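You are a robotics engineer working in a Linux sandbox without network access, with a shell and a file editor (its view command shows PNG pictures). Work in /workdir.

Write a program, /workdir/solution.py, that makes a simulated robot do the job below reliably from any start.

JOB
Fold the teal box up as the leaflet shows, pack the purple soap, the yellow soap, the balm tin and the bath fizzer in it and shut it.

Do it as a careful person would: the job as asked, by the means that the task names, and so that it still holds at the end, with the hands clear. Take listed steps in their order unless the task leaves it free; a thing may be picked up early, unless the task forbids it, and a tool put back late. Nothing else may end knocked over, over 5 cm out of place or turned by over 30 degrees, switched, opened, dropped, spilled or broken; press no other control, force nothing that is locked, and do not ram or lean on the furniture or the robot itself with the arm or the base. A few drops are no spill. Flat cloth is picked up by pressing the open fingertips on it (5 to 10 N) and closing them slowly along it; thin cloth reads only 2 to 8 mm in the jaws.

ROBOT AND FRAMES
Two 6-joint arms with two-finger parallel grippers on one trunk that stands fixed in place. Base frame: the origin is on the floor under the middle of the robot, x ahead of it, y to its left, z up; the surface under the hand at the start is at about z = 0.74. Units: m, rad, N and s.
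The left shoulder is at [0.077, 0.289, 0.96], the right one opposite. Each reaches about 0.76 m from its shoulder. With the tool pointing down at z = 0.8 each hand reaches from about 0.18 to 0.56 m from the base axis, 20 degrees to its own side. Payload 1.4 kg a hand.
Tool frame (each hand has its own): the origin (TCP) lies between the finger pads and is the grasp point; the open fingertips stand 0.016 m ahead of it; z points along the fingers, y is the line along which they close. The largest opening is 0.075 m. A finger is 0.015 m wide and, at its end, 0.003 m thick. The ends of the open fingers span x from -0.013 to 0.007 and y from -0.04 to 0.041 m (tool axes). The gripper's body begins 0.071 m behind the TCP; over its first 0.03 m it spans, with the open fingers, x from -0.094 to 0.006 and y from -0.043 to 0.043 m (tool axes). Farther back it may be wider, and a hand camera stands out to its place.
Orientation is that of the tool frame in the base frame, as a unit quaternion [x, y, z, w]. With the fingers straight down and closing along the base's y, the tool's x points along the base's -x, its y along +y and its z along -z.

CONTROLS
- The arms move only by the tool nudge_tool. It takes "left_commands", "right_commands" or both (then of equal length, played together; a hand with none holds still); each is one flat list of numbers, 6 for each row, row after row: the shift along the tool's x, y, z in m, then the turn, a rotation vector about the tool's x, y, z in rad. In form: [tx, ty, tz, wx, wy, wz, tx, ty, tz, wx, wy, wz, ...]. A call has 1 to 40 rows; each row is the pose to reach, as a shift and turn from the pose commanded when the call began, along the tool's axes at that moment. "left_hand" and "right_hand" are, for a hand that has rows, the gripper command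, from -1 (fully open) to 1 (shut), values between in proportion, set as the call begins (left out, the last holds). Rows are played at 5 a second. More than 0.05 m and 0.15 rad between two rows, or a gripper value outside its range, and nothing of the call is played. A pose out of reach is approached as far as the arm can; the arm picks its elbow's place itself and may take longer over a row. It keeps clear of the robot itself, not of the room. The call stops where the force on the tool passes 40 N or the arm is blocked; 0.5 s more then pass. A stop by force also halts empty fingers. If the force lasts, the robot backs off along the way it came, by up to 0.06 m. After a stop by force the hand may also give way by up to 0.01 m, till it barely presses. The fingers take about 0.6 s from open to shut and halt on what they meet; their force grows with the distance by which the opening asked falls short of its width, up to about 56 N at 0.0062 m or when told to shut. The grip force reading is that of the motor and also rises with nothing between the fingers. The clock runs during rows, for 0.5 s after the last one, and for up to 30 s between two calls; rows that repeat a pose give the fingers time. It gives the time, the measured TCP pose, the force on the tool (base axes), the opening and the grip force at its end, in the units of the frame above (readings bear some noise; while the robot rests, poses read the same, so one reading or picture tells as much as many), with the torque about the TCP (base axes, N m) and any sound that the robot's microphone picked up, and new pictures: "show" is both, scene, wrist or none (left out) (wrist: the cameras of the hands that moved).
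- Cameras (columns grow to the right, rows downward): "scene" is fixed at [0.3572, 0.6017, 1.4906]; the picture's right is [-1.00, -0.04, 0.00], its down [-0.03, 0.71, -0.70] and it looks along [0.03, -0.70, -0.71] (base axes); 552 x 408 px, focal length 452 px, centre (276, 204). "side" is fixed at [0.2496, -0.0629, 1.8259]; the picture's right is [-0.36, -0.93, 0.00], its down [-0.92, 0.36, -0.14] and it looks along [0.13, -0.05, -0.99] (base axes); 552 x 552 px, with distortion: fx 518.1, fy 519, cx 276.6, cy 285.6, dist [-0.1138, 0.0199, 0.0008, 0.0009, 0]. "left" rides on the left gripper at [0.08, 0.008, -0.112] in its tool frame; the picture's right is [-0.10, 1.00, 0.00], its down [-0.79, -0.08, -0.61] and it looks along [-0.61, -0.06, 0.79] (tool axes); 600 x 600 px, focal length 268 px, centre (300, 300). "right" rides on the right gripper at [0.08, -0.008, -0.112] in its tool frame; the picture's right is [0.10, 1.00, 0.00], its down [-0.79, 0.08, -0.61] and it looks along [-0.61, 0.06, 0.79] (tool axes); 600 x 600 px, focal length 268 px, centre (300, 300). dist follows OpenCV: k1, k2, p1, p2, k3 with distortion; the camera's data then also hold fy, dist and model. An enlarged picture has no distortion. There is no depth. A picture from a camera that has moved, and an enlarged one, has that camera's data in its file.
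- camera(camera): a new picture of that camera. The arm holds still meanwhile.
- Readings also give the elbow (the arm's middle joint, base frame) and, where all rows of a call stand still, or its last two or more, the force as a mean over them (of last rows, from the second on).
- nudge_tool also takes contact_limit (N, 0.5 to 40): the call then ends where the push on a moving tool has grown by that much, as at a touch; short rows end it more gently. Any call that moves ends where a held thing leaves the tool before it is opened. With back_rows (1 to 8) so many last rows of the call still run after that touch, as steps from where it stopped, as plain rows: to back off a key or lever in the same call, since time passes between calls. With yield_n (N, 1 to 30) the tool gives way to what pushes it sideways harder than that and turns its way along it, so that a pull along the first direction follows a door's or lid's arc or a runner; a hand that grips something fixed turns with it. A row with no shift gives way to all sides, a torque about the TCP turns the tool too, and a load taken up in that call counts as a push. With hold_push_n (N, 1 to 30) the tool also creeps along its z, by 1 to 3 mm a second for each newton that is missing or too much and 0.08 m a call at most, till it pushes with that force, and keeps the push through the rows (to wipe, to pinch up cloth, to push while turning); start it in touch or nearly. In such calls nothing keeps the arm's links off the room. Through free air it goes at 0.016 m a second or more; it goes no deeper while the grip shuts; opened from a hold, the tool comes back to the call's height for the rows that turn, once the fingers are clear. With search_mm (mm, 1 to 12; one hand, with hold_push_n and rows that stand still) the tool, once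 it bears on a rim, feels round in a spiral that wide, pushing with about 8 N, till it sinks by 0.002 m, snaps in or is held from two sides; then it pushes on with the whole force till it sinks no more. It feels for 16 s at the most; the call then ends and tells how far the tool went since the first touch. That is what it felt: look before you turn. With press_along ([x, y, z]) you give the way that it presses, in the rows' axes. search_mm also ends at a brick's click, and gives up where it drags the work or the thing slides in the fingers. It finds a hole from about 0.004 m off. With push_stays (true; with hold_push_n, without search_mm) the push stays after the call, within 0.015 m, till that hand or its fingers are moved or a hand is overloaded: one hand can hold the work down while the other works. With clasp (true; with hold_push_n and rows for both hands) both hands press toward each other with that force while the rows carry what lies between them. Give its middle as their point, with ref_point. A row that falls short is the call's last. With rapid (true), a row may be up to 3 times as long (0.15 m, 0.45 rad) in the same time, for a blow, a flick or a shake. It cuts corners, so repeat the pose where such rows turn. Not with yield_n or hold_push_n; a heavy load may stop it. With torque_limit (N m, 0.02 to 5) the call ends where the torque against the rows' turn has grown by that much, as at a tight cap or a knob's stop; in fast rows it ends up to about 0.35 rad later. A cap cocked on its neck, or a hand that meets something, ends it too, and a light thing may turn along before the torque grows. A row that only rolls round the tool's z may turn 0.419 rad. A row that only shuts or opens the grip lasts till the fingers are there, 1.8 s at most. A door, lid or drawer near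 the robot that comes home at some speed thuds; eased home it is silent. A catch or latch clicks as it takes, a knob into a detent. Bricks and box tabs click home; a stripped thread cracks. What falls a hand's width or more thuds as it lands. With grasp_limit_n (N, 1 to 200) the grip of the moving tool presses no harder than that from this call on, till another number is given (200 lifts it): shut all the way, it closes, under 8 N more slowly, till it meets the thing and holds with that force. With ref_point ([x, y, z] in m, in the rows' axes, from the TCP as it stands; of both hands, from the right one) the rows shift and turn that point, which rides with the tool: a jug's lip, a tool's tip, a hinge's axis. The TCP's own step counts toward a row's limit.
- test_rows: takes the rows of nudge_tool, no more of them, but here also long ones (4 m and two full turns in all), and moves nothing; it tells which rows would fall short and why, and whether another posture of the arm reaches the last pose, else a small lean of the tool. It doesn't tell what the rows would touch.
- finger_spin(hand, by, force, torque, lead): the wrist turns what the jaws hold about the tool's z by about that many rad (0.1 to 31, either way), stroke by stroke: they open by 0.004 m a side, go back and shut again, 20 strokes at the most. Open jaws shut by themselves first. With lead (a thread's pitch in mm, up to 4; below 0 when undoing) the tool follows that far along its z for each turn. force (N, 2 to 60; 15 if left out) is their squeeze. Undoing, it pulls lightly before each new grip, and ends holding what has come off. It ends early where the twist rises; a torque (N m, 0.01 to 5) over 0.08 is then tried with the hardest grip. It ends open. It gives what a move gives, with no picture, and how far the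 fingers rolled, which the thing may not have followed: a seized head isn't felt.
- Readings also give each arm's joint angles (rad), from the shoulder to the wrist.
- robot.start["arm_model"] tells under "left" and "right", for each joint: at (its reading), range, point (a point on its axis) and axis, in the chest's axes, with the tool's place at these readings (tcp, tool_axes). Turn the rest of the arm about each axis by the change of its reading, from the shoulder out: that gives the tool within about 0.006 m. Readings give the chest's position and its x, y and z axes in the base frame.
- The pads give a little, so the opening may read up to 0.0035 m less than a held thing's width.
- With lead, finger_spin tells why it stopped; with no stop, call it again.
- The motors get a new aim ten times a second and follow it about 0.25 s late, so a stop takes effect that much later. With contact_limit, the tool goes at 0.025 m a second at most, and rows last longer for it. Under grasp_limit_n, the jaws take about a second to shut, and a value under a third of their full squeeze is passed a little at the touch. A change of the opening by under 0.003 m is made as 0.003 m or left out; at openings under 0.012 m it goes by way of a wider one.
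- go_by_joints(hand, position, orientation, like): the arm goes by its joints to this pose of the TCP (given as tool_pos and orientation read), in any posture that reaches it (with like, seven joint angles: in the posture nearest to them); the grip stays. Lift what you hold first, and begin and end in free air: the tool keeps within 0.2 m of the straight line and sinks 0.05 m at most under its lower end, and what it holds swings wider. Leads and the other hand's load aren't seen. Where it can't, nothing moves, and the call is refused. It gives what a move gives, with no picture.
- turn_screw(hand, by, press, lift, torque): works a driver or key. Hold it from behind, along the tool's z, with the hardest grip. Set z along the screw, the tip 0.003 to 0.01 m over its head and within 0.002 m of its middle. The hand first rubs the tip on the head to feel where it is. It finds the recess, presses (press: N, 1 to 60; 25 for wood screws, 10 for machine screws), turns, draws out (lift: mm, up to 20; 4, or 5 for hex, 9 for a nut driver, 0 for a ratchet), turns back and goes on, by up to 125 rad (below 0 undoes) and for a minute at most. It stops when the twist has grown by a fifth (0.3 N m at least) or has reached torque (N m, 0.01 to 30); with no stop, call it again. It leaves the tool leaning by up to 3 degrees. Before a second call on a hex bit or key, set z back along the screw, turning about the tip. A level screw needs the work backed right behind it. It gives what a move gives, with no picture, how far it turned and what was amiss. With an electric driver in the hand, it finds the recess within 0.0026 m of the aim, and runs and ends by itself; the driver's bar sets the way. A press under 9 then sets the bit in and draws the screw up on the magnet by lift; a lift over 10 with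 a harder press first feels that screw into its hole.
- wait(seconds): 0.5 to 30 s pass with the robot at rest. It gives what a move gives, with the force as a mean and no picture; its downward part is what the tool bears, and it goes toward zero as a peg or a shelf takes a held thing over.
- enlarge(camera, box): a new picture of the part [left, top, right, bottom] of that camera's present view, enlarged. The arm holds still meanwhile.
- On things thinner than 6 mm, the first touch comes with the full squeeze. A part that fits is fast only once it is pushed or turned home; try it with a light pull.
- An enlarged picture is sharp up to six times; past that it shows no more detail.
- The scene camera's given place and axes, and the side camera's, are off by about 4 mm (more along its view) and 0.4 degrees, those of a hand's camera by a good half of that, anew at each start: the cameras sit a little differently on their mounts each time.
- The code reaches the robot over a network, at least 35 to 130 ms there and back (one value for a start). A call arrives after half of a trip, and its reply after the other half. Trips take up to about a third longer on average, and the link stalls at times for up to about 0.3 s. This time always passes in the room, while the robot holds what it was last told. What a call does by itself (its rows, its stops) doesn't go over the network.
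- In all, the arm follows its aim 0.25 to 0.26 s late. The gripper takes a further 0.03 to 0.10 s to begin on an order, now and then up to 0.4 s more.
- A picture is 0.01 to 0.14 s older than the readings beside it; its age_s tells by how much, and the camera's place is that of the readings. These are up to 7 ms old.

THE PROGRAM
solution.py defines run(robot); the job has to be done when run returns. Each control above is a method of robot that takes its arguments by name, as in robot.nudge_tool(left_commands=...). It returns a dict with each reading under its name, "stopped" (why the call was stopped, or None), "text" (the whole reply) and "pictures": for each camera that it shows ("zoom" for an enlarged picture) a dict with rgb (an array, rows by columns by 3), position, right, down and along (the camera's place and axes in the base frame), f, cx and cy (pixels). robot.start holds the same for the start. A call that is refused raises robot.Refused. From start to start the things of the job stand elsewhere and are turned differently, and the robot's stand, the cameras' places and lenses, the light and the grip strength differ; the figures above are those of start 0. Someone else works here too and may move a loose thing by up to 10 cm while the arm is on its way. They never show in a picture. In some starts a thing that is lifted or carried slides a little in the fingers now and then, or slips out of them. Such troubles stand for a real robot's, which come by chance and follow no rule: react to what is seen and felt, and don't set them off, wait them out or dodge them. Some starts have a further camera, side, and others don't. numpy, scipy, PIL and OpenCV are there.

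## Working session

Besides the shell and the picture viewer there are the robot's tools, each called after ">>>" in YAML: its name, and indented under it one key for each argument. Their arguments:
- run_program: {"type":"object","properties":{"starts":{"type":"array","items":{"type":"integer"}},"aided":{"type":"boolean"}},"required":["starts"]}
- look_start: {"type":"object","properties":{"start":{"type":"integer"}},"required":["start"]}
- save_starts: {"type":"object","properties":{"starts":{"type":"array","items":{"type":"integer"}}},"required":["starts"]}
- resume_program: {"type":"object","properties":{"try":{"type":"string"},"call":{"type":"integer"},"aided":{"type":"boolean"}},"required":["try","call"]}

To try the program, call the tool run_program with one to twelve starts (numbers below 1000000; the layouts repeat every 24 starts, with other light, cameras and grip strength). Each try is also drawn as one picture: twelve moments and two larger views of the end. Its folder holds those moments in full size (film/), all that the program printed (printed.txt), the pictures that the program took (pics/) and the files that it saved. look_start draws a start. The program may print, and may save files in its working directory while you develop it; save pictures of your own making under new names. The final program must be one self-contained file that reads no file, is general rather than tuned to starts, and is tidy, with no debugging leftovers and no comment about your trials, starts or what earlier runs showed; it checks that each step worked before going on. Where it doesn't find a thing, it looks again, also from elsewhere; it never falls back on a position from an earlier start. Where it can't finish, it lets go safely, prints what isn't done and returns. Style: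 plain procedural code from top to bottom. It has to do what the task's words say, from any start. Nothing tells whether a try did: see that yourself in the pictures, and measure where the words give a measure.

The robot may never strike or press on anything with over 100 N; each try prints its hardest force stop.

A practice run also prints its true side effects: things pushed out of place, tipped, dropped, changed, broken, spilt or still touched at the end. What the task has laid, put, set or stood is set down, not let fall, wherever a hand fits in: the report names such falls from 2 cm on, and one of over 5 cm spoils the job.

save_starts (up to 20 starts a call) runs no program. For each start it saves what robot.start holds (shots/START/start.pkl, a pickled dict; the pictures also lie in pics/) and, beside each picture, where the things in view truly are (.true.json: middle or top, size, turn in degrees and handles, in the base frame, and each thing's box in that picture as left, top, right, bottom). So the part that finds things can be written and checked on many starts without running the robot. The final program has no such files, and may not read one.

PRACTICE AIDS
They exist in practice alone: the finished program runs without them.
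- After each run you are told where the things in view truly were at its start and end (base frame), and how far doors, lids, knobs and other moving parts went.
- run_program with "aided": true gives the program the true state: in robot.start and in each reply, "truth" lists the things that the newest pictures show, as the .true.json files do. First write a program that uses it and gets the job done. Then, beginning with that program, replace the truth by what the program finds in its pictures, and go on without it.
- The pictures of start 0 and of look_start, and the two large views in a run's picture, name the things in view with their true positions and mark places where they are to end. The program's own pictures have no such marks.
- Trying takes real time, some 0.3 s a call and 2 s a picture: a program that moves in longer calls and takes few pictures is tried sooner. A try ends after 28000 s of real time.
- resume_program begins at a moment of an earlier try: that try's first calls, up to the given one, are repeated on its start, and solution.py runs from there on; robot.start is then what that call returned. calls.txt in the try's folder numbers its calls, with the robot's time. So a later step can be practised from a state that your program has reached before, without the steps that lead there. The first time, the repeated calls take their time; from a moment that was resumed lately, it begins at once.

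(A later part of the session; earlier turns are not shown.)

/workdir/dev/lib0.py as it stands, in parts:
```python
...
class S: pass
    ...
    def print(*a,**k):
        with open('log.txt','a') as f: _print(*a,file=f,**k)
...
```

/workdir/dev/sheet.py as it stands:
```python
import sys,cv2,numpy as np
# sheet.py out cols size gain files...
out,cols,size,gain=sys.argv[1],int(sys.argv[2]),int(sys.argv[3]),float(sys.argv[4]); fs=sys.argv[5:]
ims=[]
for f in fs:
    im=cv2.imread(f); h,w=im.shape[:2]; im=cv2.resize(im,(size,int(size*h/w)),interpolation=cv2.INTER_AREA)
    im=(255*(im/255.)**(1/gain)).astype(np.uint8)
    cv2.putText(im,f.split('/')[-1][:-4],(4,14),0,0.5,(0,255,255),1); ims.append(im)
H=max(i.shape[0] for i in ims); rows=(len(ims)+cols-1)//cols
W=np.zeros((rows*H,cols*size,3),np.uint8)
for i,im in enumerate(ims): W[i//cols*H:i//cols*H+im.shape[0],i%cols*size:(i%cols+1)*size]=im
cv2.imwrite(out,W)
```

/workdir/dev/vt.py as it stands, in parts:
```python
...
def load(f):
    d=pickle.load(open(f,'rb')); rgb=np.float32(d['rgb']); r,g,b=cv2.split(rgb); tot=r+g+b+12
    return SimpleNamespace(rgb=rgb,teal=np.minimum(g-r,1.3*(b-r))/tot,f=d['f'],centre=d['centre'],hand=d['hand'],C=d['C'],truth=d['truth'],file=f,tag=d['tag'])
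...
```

```bash
cd /workdir; cat dev/harness.py; cat dev/vt.py; ls runs/140_start36/pics | tail -42 | grep png; cat dev/s.sh
```

```text
import pickle, os, traceback
np.set_printoptions(precision=4, suppress=True, linewidth=200)
def LOG(*a):
    with open('log.txt','a') as f: print('%.0f'%S.reply['t'],*[round(float(x),3) if isinstance(x,(float,np.floating)) else x for x in a],file=f)
class Spy:
    def __init__(s,r,n=0): s.r=r; s.n=n; s.start=r.start; s.Refused=r.Refused; s.truth={}; s.take(r.start)
    def take(s,r):
        if 'truth' in r: s.fresh={('tuck' if 'flap' in t['name'] else t['name'].replace('teal box ','').replace('teal ','').replace('lid wing','wing')):t for t in r['truth']}; s.truth.update(s.fresh)
    def __getattr__(s,k):
        def f(**kw):
            r=getattr(s.r,k)(**kw); s.n+=1; s.take(r)
            if k in('nudge_tool','wait'):
                if r['stopped'] or 'out of reach' in r['text']:
                    LOG('!!STOP',s.n,r['stopped'],[l[-110:] for l in r['text'].split('\n') if 'reach' in l]); S.stops=getattr(S,'stops',0)+1
                    if S.stops>getattr(S,'max_stops',8): raise RuntimeError('stops')
                for l in r['text'].split('\n'):
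                    if any(w in l.lower() for w in('sound','click','thud','crack','heard','leant')): LOG('!!',l[:150])
            return r
        return f
def TRUE(cam,*names):
    if not S.robot.truth: return None
    S.robot.camera(camera=cam); f=S.robot.fresh
    return ' '.join('%s=%s'%(''.join(w[0] for w in n.split()) if ' ' in n else n,f[n].get('now',f[n].get('centre')) if n in f else '?') for n in names)
def ALL(tag=''):
    if not S.robot.truth: return
    t={}
    for c in ('left','right','scene'): S.robot.camera(camera=c); t.update(S.robot.fresh)
    LOG(tag,' '.join('%s=%s'%(''.join(w[0] for w in n.split()) if ' ' in n else n,v['now']) for n,v in sorted(t.items()) if 'now' in v and abs(v['now'])>0.5),[t['box'][k] for k in('centre','yaw','tilt')] if 'box' in t else '')
def SNAP(tag,cams=('scene',),half=90,at=(0,0,0.04)):
    for c in cams:
        if c in HANDS: im=S.robot.camera(camera=c)['pictures'][c]['rgb']
        else:
            p=S.robot.start['pictures'].get(c) or S.fixed.get(c)
            if p is None: continue
            d=apply(box_frame(),at)-p['position']; z=d@p['along']; u,v=p['cx']+p['f']*(d@p['right'])/z,p['cy']+p['f']*(d@p['down'])/z
            im=S.robot.enlarge(camera=c,box=[int(max(0,u-half)),int(max(0,v-half*.74)),int(min(552,u+half)),int(min(408 if c=='scene' else 552,v+half*.74))])['pictures']['zoom']['rgb']
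        S.snaps=getattr(S,'snaps',0)+1
        cv2.imwrite('snap%02d_%s_%s.png'%(S.snaps,tag,c[:2]),im[...,::-1])
def CHECK(name):
    pickle.dump(({k:v for k,v in vars(S).items() if k not in('robot','reply','snaps')},S.robot.n,S.robot.truth),open('ck_'+name+'.pkl','wb')); LOG('== checkpoint',name,'call',S.robot.n)
def START(robot,ck=None):
    begin(Spy(robot)); S.fixed={c:{k:v for k,v in p.items() if k!='rgb'} for c,p in robot.start['pictures'].items()}
    if ck:
        d,n,t=pickle.load(open('/workdir/runs/'+ck+'.pkl','rb')); vars(S).update(d); S.robot.n=n; S.robot.truth={**t,**S.robot.truth}
_run = run
def run(robot):
    try: main(robot)
    except Exception: LOG(traceback.format_exc()[-900:])
def ZOOM(h,tag,point,half=30):
    p=S.robot.camera(camera=h)['pictures'][h]; d=apply(reading(h),point)-p['position']; z=d@p['along']; u,v=p['cx']+p['f']*(d@p['right'])/z,p['cy']+p['f']*(d@p['down'])/z
    im=S.robot.enlarge(camera=h,box=[int(u-half),int(v-half),int(u+half),int(v+half)])['pictures']['zoom']['rgb']
    S.snaps=getattr(S,'snaps',0)+1; cv2.imwrite('snap%02d_%s.png'%(S.snaps,tag),im[...,::-1])
_play = play_rows
def play_rows(rows, gap, options):
    for h, r in rows.items():
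        q = np.array(r); over = np.maximum(JOINT_LOW - q, q - JOINT_HIGH).max(0)
        if over.max() > -0.02: LOG('!!LIMIT', h, 'joint', int(over.argmax()) + 1, round(float(np.degrees(over.max())), 1), 'call', S.robot.n + 1, traceback.extract_stack()[-3].name)
    _play(rows, gap, options)
_locate = locate
def locate(views, hinges=()):
    import copy
    before = copy.deepcopy({k: v for k, v in vars(S).items() if k not in ('robot', 'reply')})
    raw = copy.deepcopy(views)
    ok = _locate(views, hinges)
    a = agreement(views) if ok else 0
    if not ok or a < 0.975 or sum(v.matches for v in views) < 80:
        LOG('!!LOOK', ok, a, [v.matches for v in views], 'call', S.robot.n)
        if not ok: pickle.dump((before, raw, hinges), open('look%d.pkl' % S.robot.n, 'wb'))
    return ok

FRONT = ('front wall', 'wall top', 'inner wall')
LID = ('back wall', 'lid', 'tuck', 'left wing', 'right wing')
def TELL(tag):
    LOG(tag, jaws('right'), TRUE('right', *FRONT, 'left side', 'right side', 'left front ear', 'right front ear'), in_hinge('right', hinge('front'), -jaws('right') / 2 - 0.002), felt('right').round(1))
def TELL_LID(tag):
    LOG(tag, TRUE('left', 'back wall', 'lid', 'tuck'), in_hinge('right', hinge('front'), 0.017), felt('right').round(1))
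def AUTO(robot):
    import glob
    r=robot.start; best=[]
    for f in glob.glob('/workdir/runs/*/log.txt'):
        if int(f.split('/')[-2][:3])<91: continue
        for l in open(f):
            w=l.split()
            if '== checkpoint' in l and abs(float(w[0])-r['t'])<2:
                ck=f.split('/')[-2]+'/ck_'+w[3]; d=pickle.load(open('/workdir/runs/'+ck+'.pkl','rb'))[0]
                best.append((np.linalg.norm(d['at']-np.r_[r['left_tool_pos'],r['right_tool_pos']]) if 'at' in d else 1e-3+sum(np.linalg.norm(d['command'][h][:3,3]-r[h+'_tool_pos']) for h in HANDS),ck))
    START(robot,min(best)[1]); LOG('## from',sorted(best)[:3])
_CHECK=CHECK
def CHECK(name):
    S.at=np.r_[S.reply['left_tool_pos'],S.reply['right_tool_pos']]; _CHECK(name)
_spot_things = spot_things
def DUMP(views, tag=''):
    if not S.robot.truth: return
    for v in views:
        S.dumps = getattr(S, 'dumps', 0) + 1
        pickle.dump(dict(rgb=np.float16(v.rgb), C=camera_pose(v), f=v.f, centre=v.centre, hand=v.hand, tag=tag, balance=S.balance,
                         truth={n: S.robot.truth[n] for n in list(THINGS) + ['box'] if n in S.robot.truth}), open('view%03d.pkl' % S.dumps, 'wb'))
def spot_things(views, *a):
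    DUMP(views)
    return _spot_things(views, *a)
exec(open('/workdir/dev/geo.py').read())
def load(f):
    d=pickle.load(open(f,'rb')); rgb=np.float32(d['rgb']); r,g,b=cv2.split(rgb); tot=r+g+b+12
    return SimpleNamespace(rgb=rgb,teal=np.minimum(g-r,1.3*(b-r))/tot,f=d['f'],centre=d['centre'],hand=d['hand'],C=d['C'],truth=d['truth'],file=f,tag=d['tag'])
def camera_pose(v): return v.C
S.on_edge={}; S.things={}
def hull_of(v,n):
    t=v.truth[n]; p=THINGS[n].flat@Rz(t['yaw']).T+[*t['centre'][:2],t['centre'][2]-0.011]
    if ((p-v.C[:3,3])@v.C[:3,2]).min()<0.02: return None
    return cv2.convexHull(np.float32(project(v,v.C,p)))[:,0]
def crop(v,n,size=200,mask=None,label=''):
    h=hull_of(v,n); c=h.mean(0); r=max(20,0.9*np.ptp(h,axis=0).max()); A=np.float32([[size/2/r,0,size/2-c[0]*size/2/r],[0,size/2/r,size/2-c[1]*size/2/r]])
    im=np.uint8(np.clip(cv2.warpAffine(v.rgb,A,(size,size))*1.2,0,255))[...,::-1].copy()
    if mask is not None:
        m=cv2.warpAffine(np.uint8(mask),A,(size,size),flags=cv2.INTER_NEAREST); cv2.drawContours(im,cv2.findContours(m,cv2.RETR_LIST,cv2.CHAIN_APPROX_NONE)[0],-1,(255,0,0),1)
    cv2.putText(im,v.file.split('/')[-2][9:]+':'+v.file[-7:-4]+' '+label,(2,12),0,0.4,(0,0,255),1); return im
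def sheet(ims,cols=7):
    ims=ims+[ims[0]*0]*(-len(ims)%cols); cv2.imwrite('/tmp/s.png',np.vstack([np.hstack(ims[i:i+cols]) for i in range(0,len(ims),cols)]))
066_right.png
072_left.png
074_left.png
085_left.png
091_left.png
093_left.png
104_left.png
108_left.png
109_right.png
122_left.png
123_right.png
135_left.png
136_right.png
147_left.png
148_right.png
160_left.png
161_right.png
172_left.png
173_right.png
184_left.png
185_right.png
#!/bin/bash
# contact sheet of the last run's snaps: s.sh cols size [glob]
n=$(ls -d /workdir/runs/* | tail -1 | xargs basename | cut -d_ -f1)
python3 /workdir/dev/sheet.py /tmp/s.png $1 $2 1.4 /workdir/runs/${n}_*/snap${3:-*}.png
```

```bash
cd /workdir; cut -c1-260 runs/140_start47/log.txt | head -90
```

```text
21 calibrated [0.4087 0.1455 0.0025] 1.0 79.5
31 round purple soap [0.2804 0.3751 0.753 ] [0.2 0.  0.5]
35 gripped purple soap [0.2826 0.3749 0.9142] {'cost': np.float64(0.5533819964395672), 'hand': 'left', 'goal': array([0.33, 0.44, 0.  ]), 'lean': 0, 'width': 0.042, 'first': np.float64(232.15294635916158), 'last': np.float64(210.0), 'yaw': np.float64(0.9102406
38 down purple soap 0.042 [0.329  0.4404 0.7531] [-0.2 -0.1  0.2]
42 lies purple soap 0.003
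51 round balm tin [0.3823 0.3703 0.7528] [-0.1  0.   0.8]
55 gripped balm tin [0.383  0.3702 0.1347] {'cost': np.float64(0.3728148135074654), 'hand': 'left', 'goal': array([0.425, 0.44 , 0.   ]), 'lean': 0, 'width': 0.043, 'first': np.float64(177.8539176177402), 'last': np.float64(210.0), 'yaw': np.float64(2.31873828
59 down balm tin 0.042 [0.4233 0.4412 0.7529] [-0.1 -0.2  0.2]
63 lies balm tin 0.004
72 round bath fizzer [ 0.2725 -0.1586  0.753 ] [ 0.3 -0.4  1. ]
75 gripped bath fizzer [ 0.2759 -0.159   0.1652] {'cost': np.float64(0.2678745761577922), 'hand': 'right', 'goal': array([ 0.33, -0.36,  0.  ]), 'lean': 0, 'width': 0.046, 'first': np.float64(207.84146846082754), 'last': np.float64(180.0), 'yaw': np.float64(2.
80 down bath fizzer 0.045 [ 0.3285 -0.3605  0.7538] [-0.1  0.1 -0.2]
84 lies bath fizzer 0.006
93 round yellow soap [ 0.4122 -0.1235  0.7537] [ 0.2  0.1 -0.2]
96 gripped yellow soap [ 0.4147 -0.1231 -0.04  ] {'cost': np.float64(1.946578464818901), 'hand': 'right', 'goal': array([ 0.33, -0.46,  0.  ]), 'lean': -15, 'width': 0.042, 'first': np.float64(179.98675880020846), 'last': np.float64(150.0), 'yaw': np.float64(-
102 down yellow soap 0.042 [ 0.3254 -0.4598  0.7548] [ 0.9 -0.1 -2.4]
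105 lies yellow soap 0.005
108 == checkpoint cleared call 88
109 found [ 0.4065  0.1449 -0.0137] {'left side': -1}
109 slide [ 0.4065  0.1449 -0.0137] [0.385 0.065 0.   ] 0.02 20
123 found [0.3855 0.0825 0.0757] {'left side': -3}
123 slide [0.3855 0.0825 0.0757] [0.385 0.065 0.   ] 0.02 20
136 found [0.3885 0.0619 0.0542] {'left side': -1}
145 squeezed left side 0.068 14.0 [ 0.0459 -0.0036]
147 rolled 0.062 9.0 ls=43.7
151 creased ls=13.3
153 found [0.3878 0.0589 0.066 ] {'right side': -1}
162 squeezed right side 0.066 14.9 [ 0.0421 -0.0029]
164 rolled 0.06 9.5 rs=42.5
169 creased rs=13.2
169 == checkpoint crease_side call 144
171 found [0.387  0.0545 0.0722] {'left side': 12}
179 at edge left side [-0.0032 -0.0023] [ 0.1 -3.5 -1.4] ls=13.3
183 lifted [0.0023 0.0318] [ 0.4 -5.5  0.2] ls=90.0
184 pushed 5.0 [-0.0054  0.0312] [ 0.5 -4.9 -1. ] ls=103.9
185 pushed 6.0 [-0.0169  0.0303] [ 0.3 -4.7  0.7] ls=122.8
186 far ls=136.5 [-0.0236  0.0246] [ 0.1 -4.3 -5.1]
198 set left side True 74.874 [0.3865 0.0486 0.094 ] ls=80.9
200 found [0.3887 0.0536 0.0753] {'right side': 14}
208 at edge right side [-0.0107  0.0001] [-0.3  2.1 -0.8] rs=13.0
212 lifted [0.0002 0.033 ] [-0.5  5.1  0.4] rs=87.2
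212 pushed 5.0 [-0.0082  0.0321] [-0.5  4.7 -0.1] rs=102.2
214 pushed 6.0 [-0.0175  0.0298] [-0.6  4.9  0.9] rs=120.6
215 far rs=135.0 [-0.0245  0.0239] [-0.4  3.8 -3.7]
227 set right side True 77.191 [0.391  0.0516 0.0955] rs=79.8
227 == checkpoint fold_side call 186
229 found [0.3884 0.0551 0.0702] {'left side': 88, 'left back ear': -6, 'left front ear': 1}
277 found [0.3858 0.055  0.0689] {'left side': 78, 'left back ear': 88, 'left front ear': 82}
277 ears lbe=86.9 lfe=84.9 ls=72.8 rbe=-1.4 rfe=-1.4 rs=79.4 [[0.389, 0.058, 0.742], -85.0, 0]
279 found [0.3858 0.056  0.0675] {'right side': 81, 'right back ear': 0, 'right front ear': -1}
286 !!STOP 215 stopped in row 3 (right hand): the arm was blocked; the commanded pose is now the measured one []
286 !! the right forearm leant on something, up to 20 N
288 !!FAILED fold_ears ['right'] a move was cut short
296 found [0.3876 0.0548 0.0686] {'right side': 80, 'right back ear': 1, 'right front ear': 0}
303 !! the right forearm leant on something, up to 5 N
344 found [0.3836 0.1094 0.0889] {'right side': 81, 'right back ear': 2, 'right front ear': -1}
344 ears lbe=86.7 lfe=84.7 ls=72.8 rbe=1.4 rs=79.8 [[0.382, 0.112, 0.742], -84.0, 0]
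344 !!FAILED fold_ears ['right'] the right ears do not stay in
350 found [0.383  0.1102 0.0891] {'right side': 80, 'right back ear': 2, 'right front ear': -1}
350 drag left [0.3745 0.2054 0.7759] 35.32
358 gripped 0.0
358 !!FAILED fold_ears ['right'] the card is not between the fingers
364 found [0.3839 0.11   0.0892] {'right side': 80, 'right back ear': 2, 'right front ear': -1}
364 drag left [0.3754 0.2052 0.7759] 35.32
372 gripped 0.0
372 !!FAILED fold_ears ['right'] the card is not between the fingers
378 found [0.3836 0.1093 0.0887] {'right side': 81, 'right back ear': 3, 'right front ear': -1}
378 drag left [0.3752 0.2045 0.7759] 35.32
385 gripped 0.0
385 !!FAILED fold_ears ['right'] the card is not between the fingers
392 found [0.3836 0.1091 0.0888] {'right side': 81, 'right back ear': 2, 'right front ear': -1}
392 drag left [0.3751 0.2043 0.7759] 35.32
399 gripped 0.0
399 !!FAILED fold_ears ['right'] the card is not between the fingers
399  _run_stages
    clear_table(); fold_tray(); pack_things(); shut_lid(); ALL('end'); LOG('DONE')
                   ~~~~~~~~~^^
  File "solution.py", line 1622, in fold_tray
    persist(step, h, tries=6)
    ~~~~~~~^^^^^^^^^^^^^^^^^^
  File "solution.py", line 750, in persist
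    return step(*args)
  File "solution.py", line 1061, in fold_ears
    place_box(FLAT_PLACE, 0.025, h + ' side', *ears.values())
    ~~~~~~~~~^^^^^^^^^^^^^^^^^^^^^^^^^^^^^^^^^^^^^^^^^^^^^^^^
  File "solution.py", line 931, in place_box
    drag_box(goal, ['front'] if S.folds['inner'] > 80 else walls)
    ~~~~~~~~^^^^^^^^^^^^^^^^^^^^^^^^^^^^^^^^^^^^^^^^^^^^^^^^^^^^^
  File "solution.py", line 915, in drag_box
    grip_wall(h, grip, 15)
```

View /workdir/runs/140_start47/film.png

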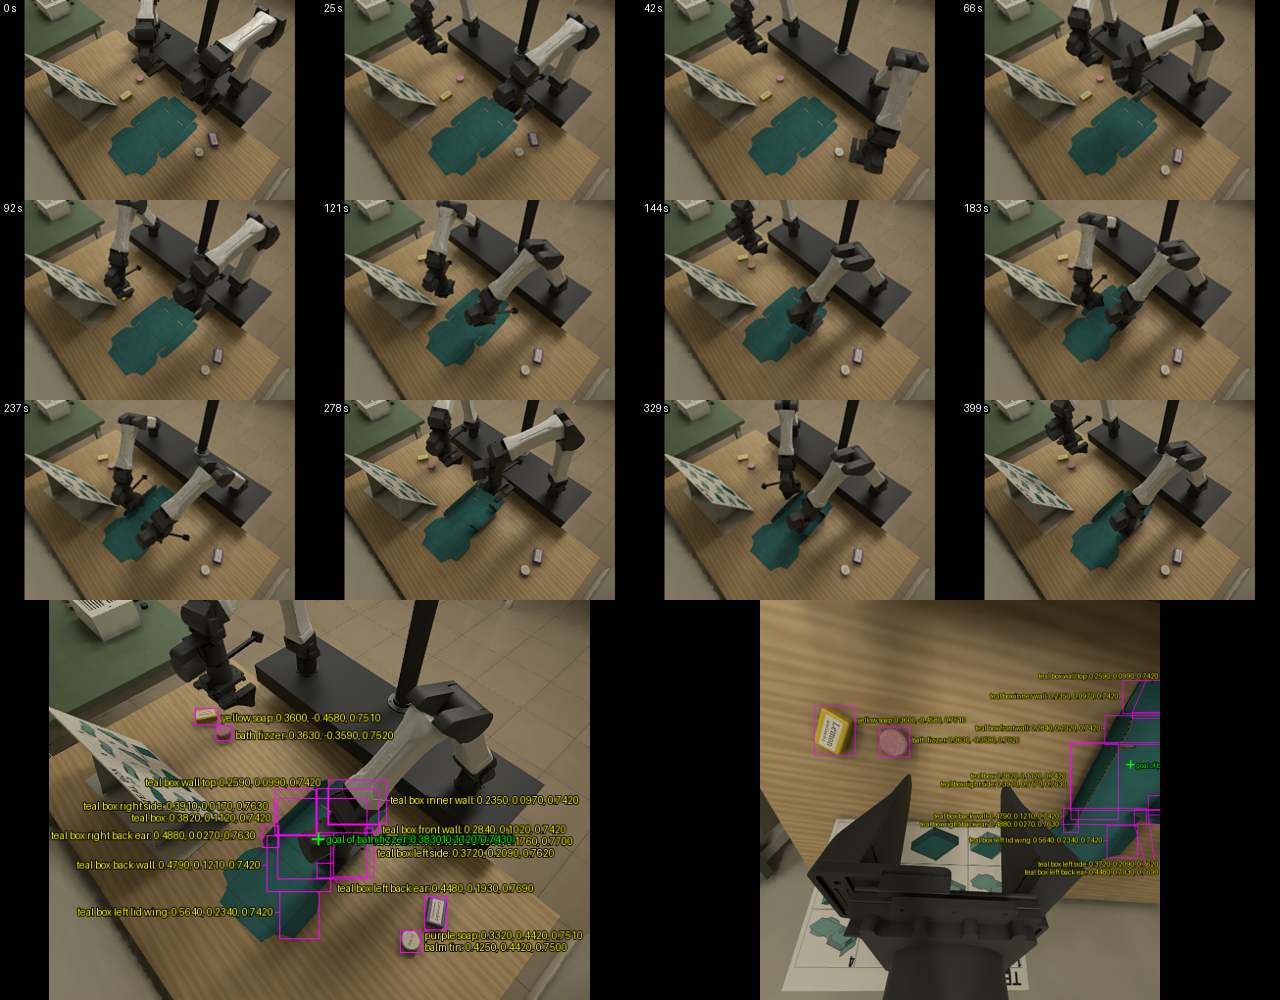

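```bash
cd /workdir; python3 dev/sheet.py /tmp/s.png 2 600 1.4 runs/140_start36/pics/122_left.png runs/140_start36/pics/123_right.png; sed -n 205,262p runs/140_start47/calls.txt | cut -c1-250; cat runs/140_start47/printed.txt | head -30
```

```text
205 277.5 s camera
206 277.9 s camera
207 277.9 s camera
208 278.0 s camera
209 278.9 s nudge_tool
210 279.0 s camera
211 279.1 s camera
212 280.9 s nudge_tool
213 283.2 s nudge_tool
214 286.0 s nudge_tool
215 287.5 s nudge_tool
216 288.9 s nudge_tool
217 290.2 s nudge_tool
218 291.4 s nudge_tool
219 294.1 s nudge_tool
220 294.9 s go_by_joints
221 295.8 s nudge_tool
222 295.9 s camera
223 295.9 s camera
224 297.8 s nudge_tool
225 300.1 s nudge_tool
226 302.9 s nudge_tool
227 304.0 s nudge_tool
228 311.4 s nudge_tool
229 315.9 s wait
230 318.6 s nudge_tool
231 323.6 s nudge_tool
232 324.8 s nudge_tool
233 329.1 s nudge_tool
234 333.6 s wait
235 336.0 s nudge_tool
236 337.9 s nudge_tool
237 343.7 s nudge_tool
238 343.7 s camera
239 343.8 s camera
240 344.4 s camera
241 344.5 s camera
242 344.5 s camera
243 345.9 s nudge_tool
244 347.0 s nudge_tool
245 347.8 s nudge_tool
246 348.8 s nudge_tool
247 349.8 s nudge_tool
248 349.8 s camera
249 349.9 s camera
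250 351.6 s nudge_tool
251 353.1 s nudge_tool
252 354.2 s nudge_tool
253 357.6 s nudge_tool
254 358.9 s nudge_tool
255 360.3 s nudge_tool
256 361.2 s nudge_tool
257 362.8 s nudge_tool
258 363.7 s nudge_tool
259 363.7 s camera
260 363.8 s camera
261 365.5 s nudge_tool
262 367.0 s nudge_tool
```

View /tmp/s.png

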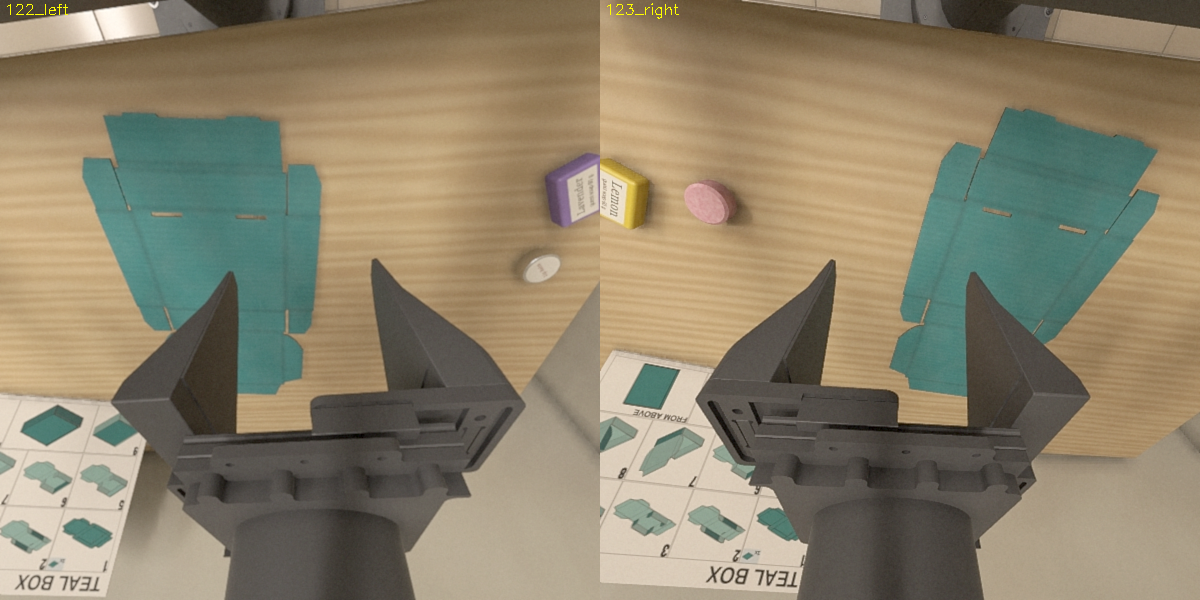

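```bash
cd /workdir; grep -h "^[0-9]* gripped 0\.[0-9]*$" runs/1[23]*/log.txt runs/140*/log.txt | awk '{print $3}' | sort | uniq -c; grep -H "calibrated" runs/140*/log.txt; ls runs/140_start47/film runs/140_start47/pics | tr '\n' ' '; python3 dev/sheet.py /tmp/s.png 4 400 1.6 $(ls runs/140_start47/pics/0[012]*_{left,right}.png | grep -v 000_ | head -16)
```

```text
     10 0.0
     14 0.002
     38 0.003
      7 0.004
     13 0.009
runs/140_start36/log.txt:20 calibrated [ 0.3962 -0.1071 -0.0372] 1.0 142.5
runs/140_start37/log.txt:23 calibrated [ 0.4356 -0.0865  0.0611] 1.0 154.5
runs/140_start38/log.txt:22 calibrated [ 0.3948  0.0566 -0.3725] 0.976 34.5
runs/140_start38/log.txt:22 calibrated [0.5387 0.0128 2.8227] 1.0 169.0
runs/140_start39/log.txt:21 calibrated [ 0.308  -0.0804  0.1538] 1.0 151.5
runs/140_start40/log.txt:23 calibrated [ 0.4513 -0.1373 -0.1666] 1.0 122.0
runs/140_start41/log.txt:22 calibrated [ 0.3272 -0.1289  0.4007] 1.0 160.0
runs/140_start42/log.txt:23 calibrated [0.3486 0.0899 0.1729] 1.0 138.0
runs/140_start43/log.txt:21 calibrated [0.441  0.0333 0.3273] 1.0 154.0
runs/140_start44/log.txt:23 calibrated [ 0.353  -0.0762 -0.0805] 1.0 151.5
runs/140_start45/log.txt:23 calibrated [0.3204 0.1042 0.6895] 1.0 119.0
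runs/140_start46/log.txt:22 calibrated [ 0.3285 -0.0543  0.0681] 0.974 39.0
runs/140_start46/log.txt:22 calibrated [ 0.484  -0.0467  3.2098] 1.0 148.5
runs/140_start47/log.txt:21 calibrated [0.4087 0.1455 0.0025] 1.0 79.5
runs/140_start47/film: 00_0s.png 01_25s.png 02_42s.png 03_66s.png 04_92s.png 05_121s.png 06_144s.png 07_183s.png 08_237s.png 09_278s.png 10_329s.png 11_399s.png  runs/140_start47/pics: 000_left.json 000_left.png 000_right.json 000_right.png 000_scene.json 000_scene.png 000_side.json 000_side.png 002_left.json 002_left.png 003_right.json 003_right.png 005_left.json 005_left.png 006_right.json 006_right.png 009_left.json 009_left.png 010_right.json 010_right.png 012_left.json 012_left.png 013_right.json 013_right.png 016_left.json 016_left.png 017_right.json 017_right.png 019_left.json 019_left.png 020_right.json 020_right.png 023_left.json 023_left.png 024_right.json 024_right.png 026_left.json 026_left.png 027_right.json 027_right.png 032_left.json 032_left.png 034_left.json 034_left.png 046_left.json 046_left.png 052_left.json 052_left.png 054_left.json 054_left.png 065_left.json 065_left.png 071_right.json 071_right.png 073_right.json 073_right.png 084_right.json 084_right.png 090_right.json 090_right.png 092_right.json 092_right.png 103_right.json 103_right.png 107_left.json 107_left.png 108_right.json 108_right.png 121_left.json 121_left.png 122_right.json 122_right.png 135_left.json 135_left.png 136_right.json 136_right.png 139_left.json 139_left.png 147_left.json 147_left.png 151_left.json 151_left.png 154_left.json 154_left.png 155_right.json 155_right.png 158_left.json 158_left.png 164_left.json 164_left.png 168_left.json 168_left.png 171_left.json 171_left.png 172_right.json 172_right.png 177_left.json 177_left.png 180_left.json 180_left.png 182_left.json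 182_left.png 184_left.json 184_left.png 186_left.json 186_left.png 190_left.json 190_left.png 191_right.json 191_right.png 192_left.json 192_left.png 194_left.json 194_left.png 195_right.json 195_right.png 201_right.json 201_right.png 203_right.json 203_right.png 205_right.json 205_right.png 207_right.json 207_right.png 209_right.json 209_right.png 213_left.json 213_left.png 214_right.json 214_right.png 215_right.json 215_right.png 217_left.json 217_left.png 218_right.json 218_right.png 237_left.json 237_left.png 238_right.json 238_right.png 239_left.json 239_left.png 240_right.json 240_right.png 241_scene.json 241_scene.png 243_left.json 243_left.png 244_right.json 244_right.png 256_left.json 256_left.png 257_right.json 257_right.png 274_left.json 274_left.png 275_right.json 275_right.png 276_left.json 276_left.png 277_right.json 277_right.png 278_scene.json 278_scene.png 284_left.json 284_left.png 285_right.json 285_right.png 296_left.json 296_left.png 297_right.json 297_right.png 307_left.json 307_left.png 308_right.json 308_right.png 319_left.json 319_left.png 320_right.json 320_right.png 
```

View /tmp/s.png

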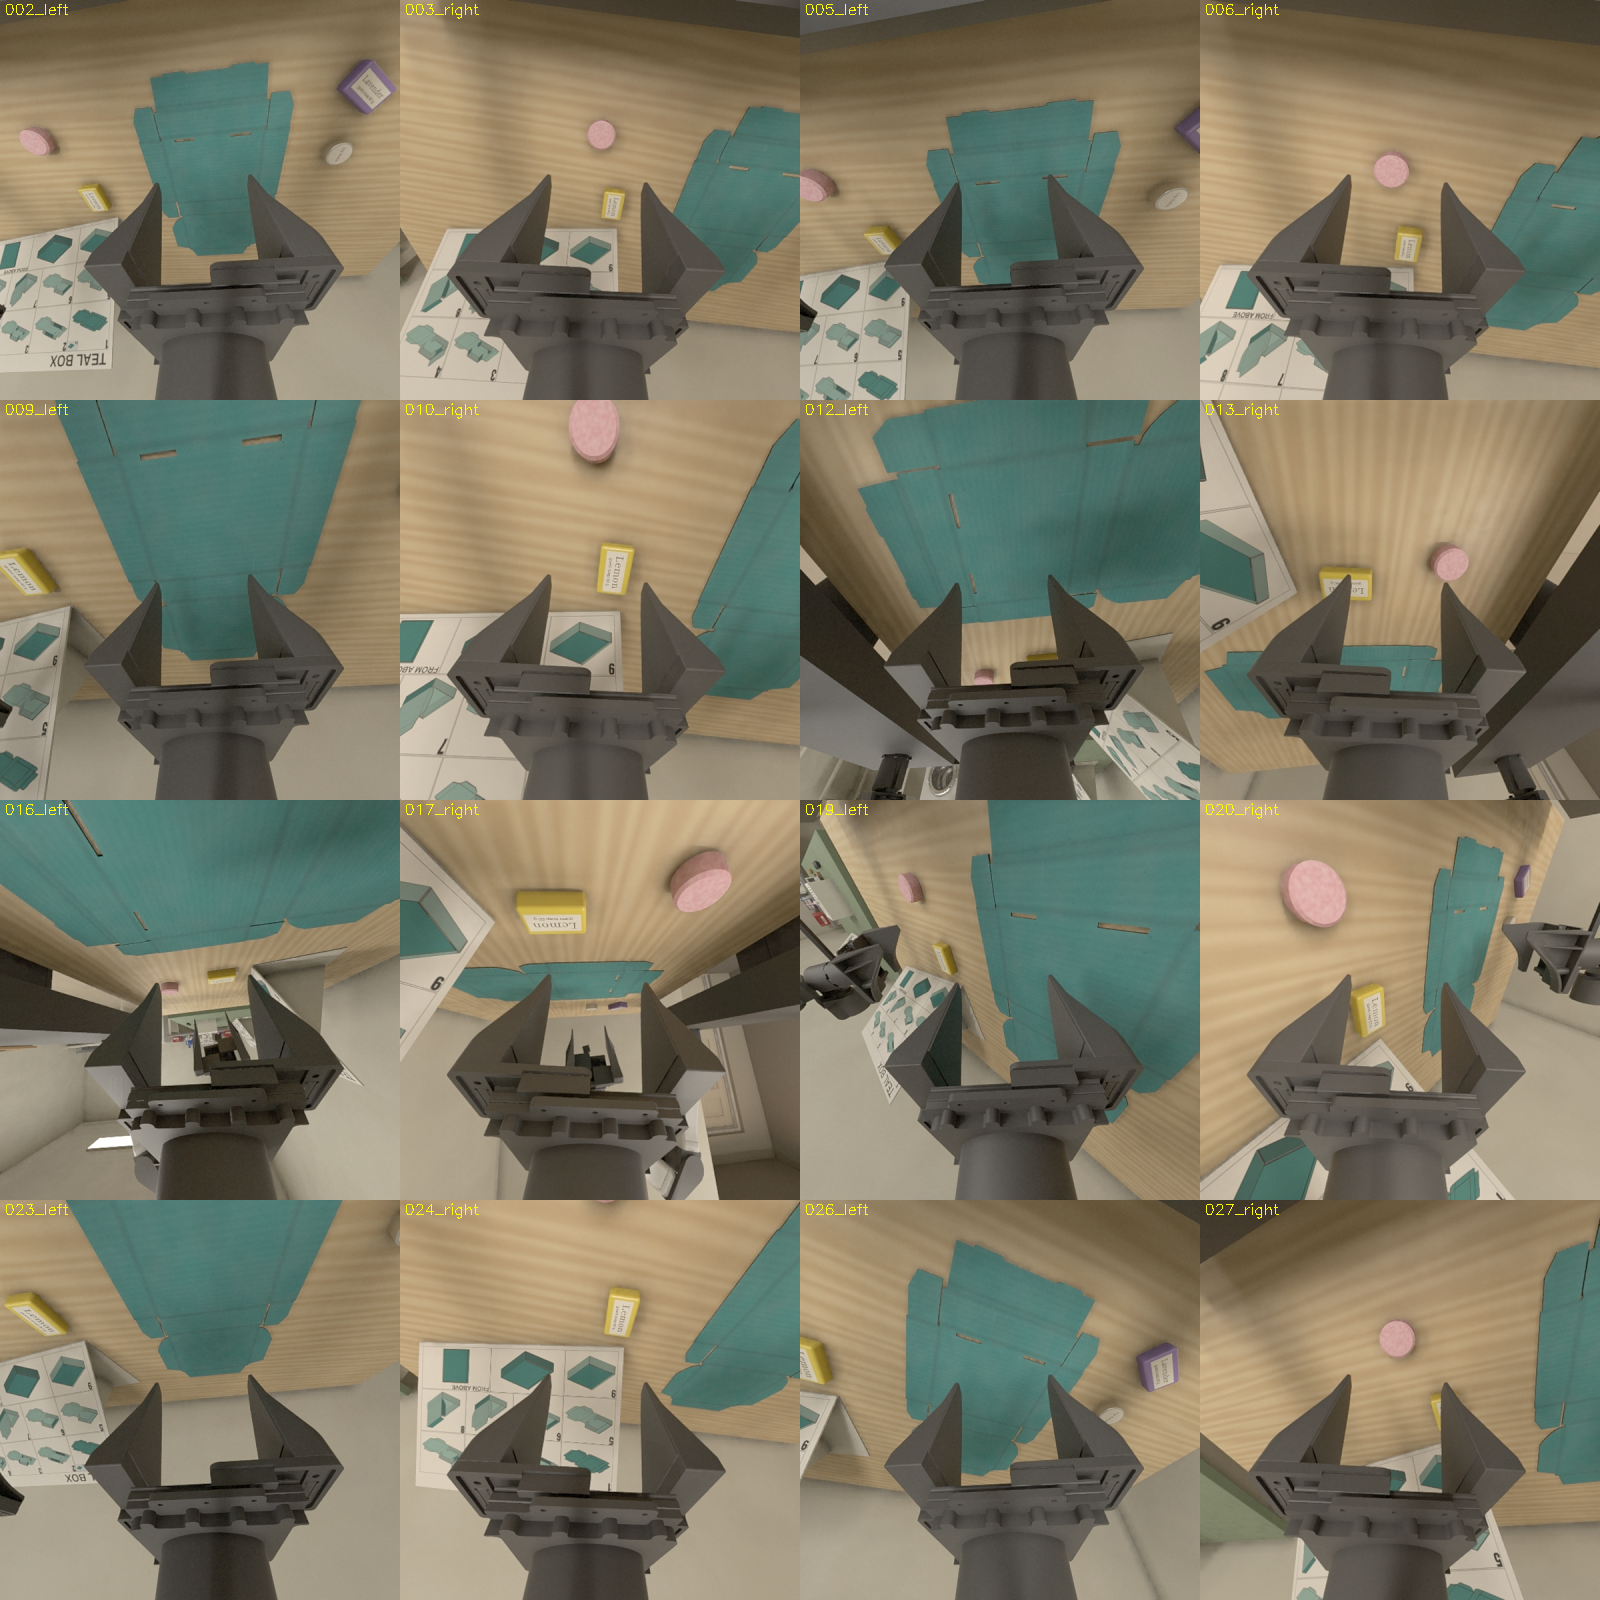

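```bash
cd /workdir; cat dev/geo.py; python3 - <<'E'
import pickle,glob,numpy as np
np.set_printoptions(precision=1,suppress=True,linewidth=200)
for f in sorted(glob.glob('runs/140*/ck_cleared.pkl')):
    d,n,t=pickle.load(open(f,'rb'))
    for h in ('left','right'):
        c=d['calibration'][h]; print(f[9:16],h[0],np.degrees(c[:6]),c[6:9]*1000,c[9:12]*1000,np.degrees(c[12:]))
    print('   ',{k:((np.array(t[k]['centre'][:2])-v[:2])*1000).round(0) for k,v in d['things'].items()})
E
```

```text
import sys, pickle, glob
exec(''.join(open(f).read() for f in sorted(glob.glob('/workdir/src/*.py'))))
np.set_printoptions(precision=4, suppress=True, linewidth=200)
from scipy.spatial.distance import cdist
def LOG(*a): pass
def nominal(place):
    S.calibration={h:np.zeros(15) for h in HANDS}; S.place=np.array(place); S.folds={n:0.0 for n in PANELS}
def seg(a,b,r,n=6): return [(*(np.array(a)+t*(np.array(b)-np.array(a))),r) for t in np.linspace(0,1,n)]
_HB={}
def hand_balls(M,gap=0.0):
    if gap not in _HB:
        L=[]
        for y in (-0.038,0,0.038):
            for z in (-0.076,-0.1): L+=seg((-0.089,y,z),(0.001,y,z),0.006,5)
        L+=seg((-0.044,0,-0.125),(-0.044,0,-0.2),0.034,4)
        L+=seg((0,0,-0.1),(0.08,0,-0.118),0.008,5)+[(0.085,0,-0.118,0.018)]
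        for s in (1,-1):
            L+=seg((0.004,s*(gap/2+0.001),0.014),(0.002,s*(gap/2+0.022),-0.066),0.003,7)+seg((-0.003,s*(gap/2+0.001),0.014),(-0.088,s*(gap/2+0.022),-0.066),0.003,9)
            L+=seg((0.002,s*(gap/2+0.022),-0.066),(-0.088,s*(gap/2+0.022),-0.066),0.004,5)
        _HB[gap]=np.array(L)
    L=_HB[gap].copy(); L[:,:3]=apply(M,L[:,:3]); return L
def body_clear(h,M,gap=0.0):
    b=balls(h,M,gap)[15:]; d=np.maximum(0,np.c_[b[:,0]-0.14,np.abs(b[:,2]-0.89)-0.03]); return (np.linalg.norm(d,axis=1)-b[:,3]).min()
def balls(h,M,gap=0.0):
    q=ik(h,M); s=SIGN[h]; A=turn([0,0,-s*q[0]]); o=np.array([0.06,0.3*s,0.96])
    a=[q[1],q[1]+q[2]-BEND,q[1]+q[2]+q[3]]; d=[A@[np.sin(t),0,np.cos(t)] for t in a]
    p0=o+A@[0.02,0,0]; p1=p0+UPPER*d[0]; p2=p1+FORE*d[1]; p3=p2+WRIST*d[2]
    fwd=A@[-np.cos(a[2]),0,np.sin(a[2])]; lat=A@[0,1,0]
    L=seg(p0,p1,0.04)+seg(p1,p2,0.035,9)+seg(p2-0.02*lat,p2+0.02*lat,0.036,3)+seg(p3,p3+0.075*fwd,0.034,4)+seg(p2,p3+0.04*fwd,0.025,4)
    return np.r_[np.array(L),hand_balls(M,gap)]
def clearance(ML,MR,gl=0.0,gr=0.0):
    a,b=balls('left',ML,gl),balls('right',MR,gr); D=cdist(a[:,:3],b[:,:3])-a[:,3:]-b[:,3]
    return D.min()
def wall_clear(M,gap=0.0,names=('front','inner','left side','right side','left back ear','right back ear')):
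    P=panel_poses(S.place,S.folds); pts=np.concatenate([apply(P[n],PANELS[n].rim) for n in names]); b=hand_balls(M,gap)
    return (cdist(pts,b[:,:3])-b[:,3]).min()
def tray():
    S.folds.update({'front':90,'top':90,'inner':90,**{h+e:90 for h in HANDS for e in (' side',' front ear',' back ear')}})
start36 l [ 0.4  0.2 -0.2  0.2  0.3 -2.9] [-1.6 -0.1  0.2] [ 0.  -0.3  1.9] [-0.1 -0.   0. ]
start36 r [-0.7 -0.4  0.6  1.4  0.1  1.4] [ 1.9  0.6 -2.8] [ 0.5 -1.9 -3.4] [0.1 0.1 0. ]
    {'purple soap': array([ 2., -3.]), 'balm tin': array([ 3., -2.]), 'bath fizzer': array([10.,  5.]), 'yellow soap': array([11.,  3.])}
start37 l [-1.4  1.   0.   2.  -0.6  0.1] [ 3.7 -1.1  1.5] [ 3.5  2.4 -2. ] [-0.3  0.1 -0. ]
start37 r [ 1.4 -0.9  1.  -2.3  2.6  1.6] [-3.8  0.6 -0.4] [-0.4  1.3 -1.3] [-0. -0.  0.]
    {'purple soap': array([11., -5.]), 'yellow soap': array([-4., -0.]), 'bath fizzer': array([-2., -0.]), 'balm tin': array([12., -6.])}
start38 l [-0.6 -0.3 -0.  -1.3 -0.7  1.3] [ 1.  -0.4 -1.9] [-0.6 -0.7  2.2] [ 0.1 -0.2 -0. ]
start38 r [ 0.4  0.3 -0.9 -1.5  1.8 -0.4] [-1.6  0.2 -0.3] [ 2.3  2.7 -3.6] [ 0.   0.2 -0. ]
    {'balm tin': array([-6.,  0.]), 'bath fizzer': array([-7.,  6.]), 'purple soap': array([-5., -0.]), 'yellow soap': array([-7.,  5.])}
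start39 l [ 0.1 -0.1 -0.2  0.5  2.3 -4.9] [-0.3 -3.  -1.6] [-2.4  1.6  1.3] [-0.  -0.1  0.1]
start39 r [-0.3 -0.4  0.  -0.4 -1.  -0.3] [ 0.6  2.5 -3. ] [ 0.4  2.1 -2.7] [-0.   0.1 -0. ]
    {'purple soap': array([ 3., -8.]), 'balm tin': array([ 2., -7.]), 'yellow soap': array([-1., -2.]), 'bath fizzer': array([-3., -3.])}
start40 l [-0.5  0.4 -0.   1.   0.6 -0.5] [ 1.6 -0.8  1.7] [ 0.  -0.7 -0.5] [-0.1  0.   0. ]
start40 r [ 0.8 -0.5  0.6 -1.4  2.1  2.7] [-1.6  0.6 -1.1] [-5.5 -0.4  1.6] [ 0.1 -0.1  0. ]
    {'balm tin': array([ 7., -6.]), 'purple soap': array([ 6., -5.]), 'yellow soap': array([-1.,  1.]), 'bath fizzer': array([0., 2.])}
start41 l [-1.2 -0.6  0.5  1.  -3.6 -2.1] [ 1.2  0.2 -4. ] [ 1.  -0.4 -1.6] [0.1 0.1 0. ]
start41 r [-0.3 -0.5  0.8  0.2 -0.2 -2.5] [-1.  -0.1 -1.1] [ 0.3  1.  -2.8] [-0. -0. -0.]
    {'purple soap': array([6., 2.]), 'balm tin': array([5., 2.]), 'bath fizzer': array([6., 4.]), 'yellow soap': array([7., 5.])}
start42 l [-0.3  0.1 -0.2  1.3  0.9 -2.5] [ 0.9 -1.3 -2.9] [ 3.7  1.2 -5.5] [-0.  -0.1  0.1]
start42 r [ 0.3 -0.4 -1.3  1.2  0.2 -0.1] [-0.8  0.9 -8.5] [ 3.2  0.6 -2.1] [ 0.   0.3 -0. ]
    {'purple soap': array([ 5., -4.]), 'yellow soap': array([-2., -1.]), 'balm tin': array([ 4., -6.]), 'bath fizzer': array([-1.,  1.])}
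start43 l [-0.1  0.  -0.1 -0.   0.1 -0.5] [-0.4 -1.1 -1.3] [ 2.7 -0.5  1.3] [-0.2 -0.2  0. ]
start43 r [-0.6 -0.6  0.6  0.2 -1.  -2.8] [ 0.6  1.  -2.3] [-4.9  0.9  2.8] [-0.1 -0.1 -0.1]
    {'purple soap': array([ 2., -1.]), 'yellow soap': array([4., 4.]), 'bath fizzer': array([4., 2.]), 'balm tin': array([ 2., -0.])}
start44 l [-0.3 -0.5 -0.7  2.6  0.5 -1.6] [ 1.  -1.1 -7.7] [ 0.8 -1.1  2.2] [ 0.1 -0.2  0. ]
start44 r [ 0.4 -0.3  0.   0.9  1.3  0.8] [-0.7  0.9 -3.1] [ 4.2 -0.9 -5.7] [-0.2 -0.2 -0. ]
    {'purple soap': array([ 6., -5.]), 'balm tin': array([ 5., -6.]), 'bath fizzer': array([5., 3.]), 'yellow soap': array([4., 2.])}
start45 l [-2.  -0.   0.7  2.3 -0.2  1.5] [ 4.3  1.4 -0.4] [ 1.1  1.7 -1.3] [ 0.1  0.  -0. ]
start45 r [ 1.2 -0.  -0.9 -1.5 -1.   0.6] [-4.3 -2.6 -2.1] [ 1.6  1.3 -0.6] [ 0.1  0.  -0. ]
    {'purple soap': array([  7., -13.]), 'yellow soap': array([-11.,  -5.]), 'balm tin': array([  7., -16.]), 'bath fizzer': array([-8., -4.])}
start46 l [ 1.2 -0.   0.2  0.3  1.5  1.4] [-2.1  0.5 -0.1] [ 4.8 -1.  -6.8] [ 0.1 -0.  -0. ]
start46 r [-1.  -0.1  0.7  3.4  0.2  0.2] [ 2.7 -0.7 -1.6] [-4.3 -1.7 -0.9] [-0.2 -0.   0. ]
    {'purple soap': array([ 3., -0.]), 'balm tin': array([4., 2.]), 'bath fizzer': array([19.,  6.]), 'yellow soap': array([17.,  6.])}
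start47 l [-0.9 -0.4  0.7 -1.9  0.3 -1.8] [-1.1 -7.7 -0.2] [ 3.8 -1.3 -1.7] [-0.1 -0.2  0. ]
start47 r [-1.1 -1.1  1.5  5.2  0.5  1.2] [ 1.5  8.8 -4.1] [1.3 0.1 3.5] [ 0.1 -0.3  0.1]
    {'purple soap': array([-1., -1.]), 'yellow soap': array([28.,  6.]), 'balm tin': array([-11., -18.]), 'bath fizzer': array([25.,  5.])}
```

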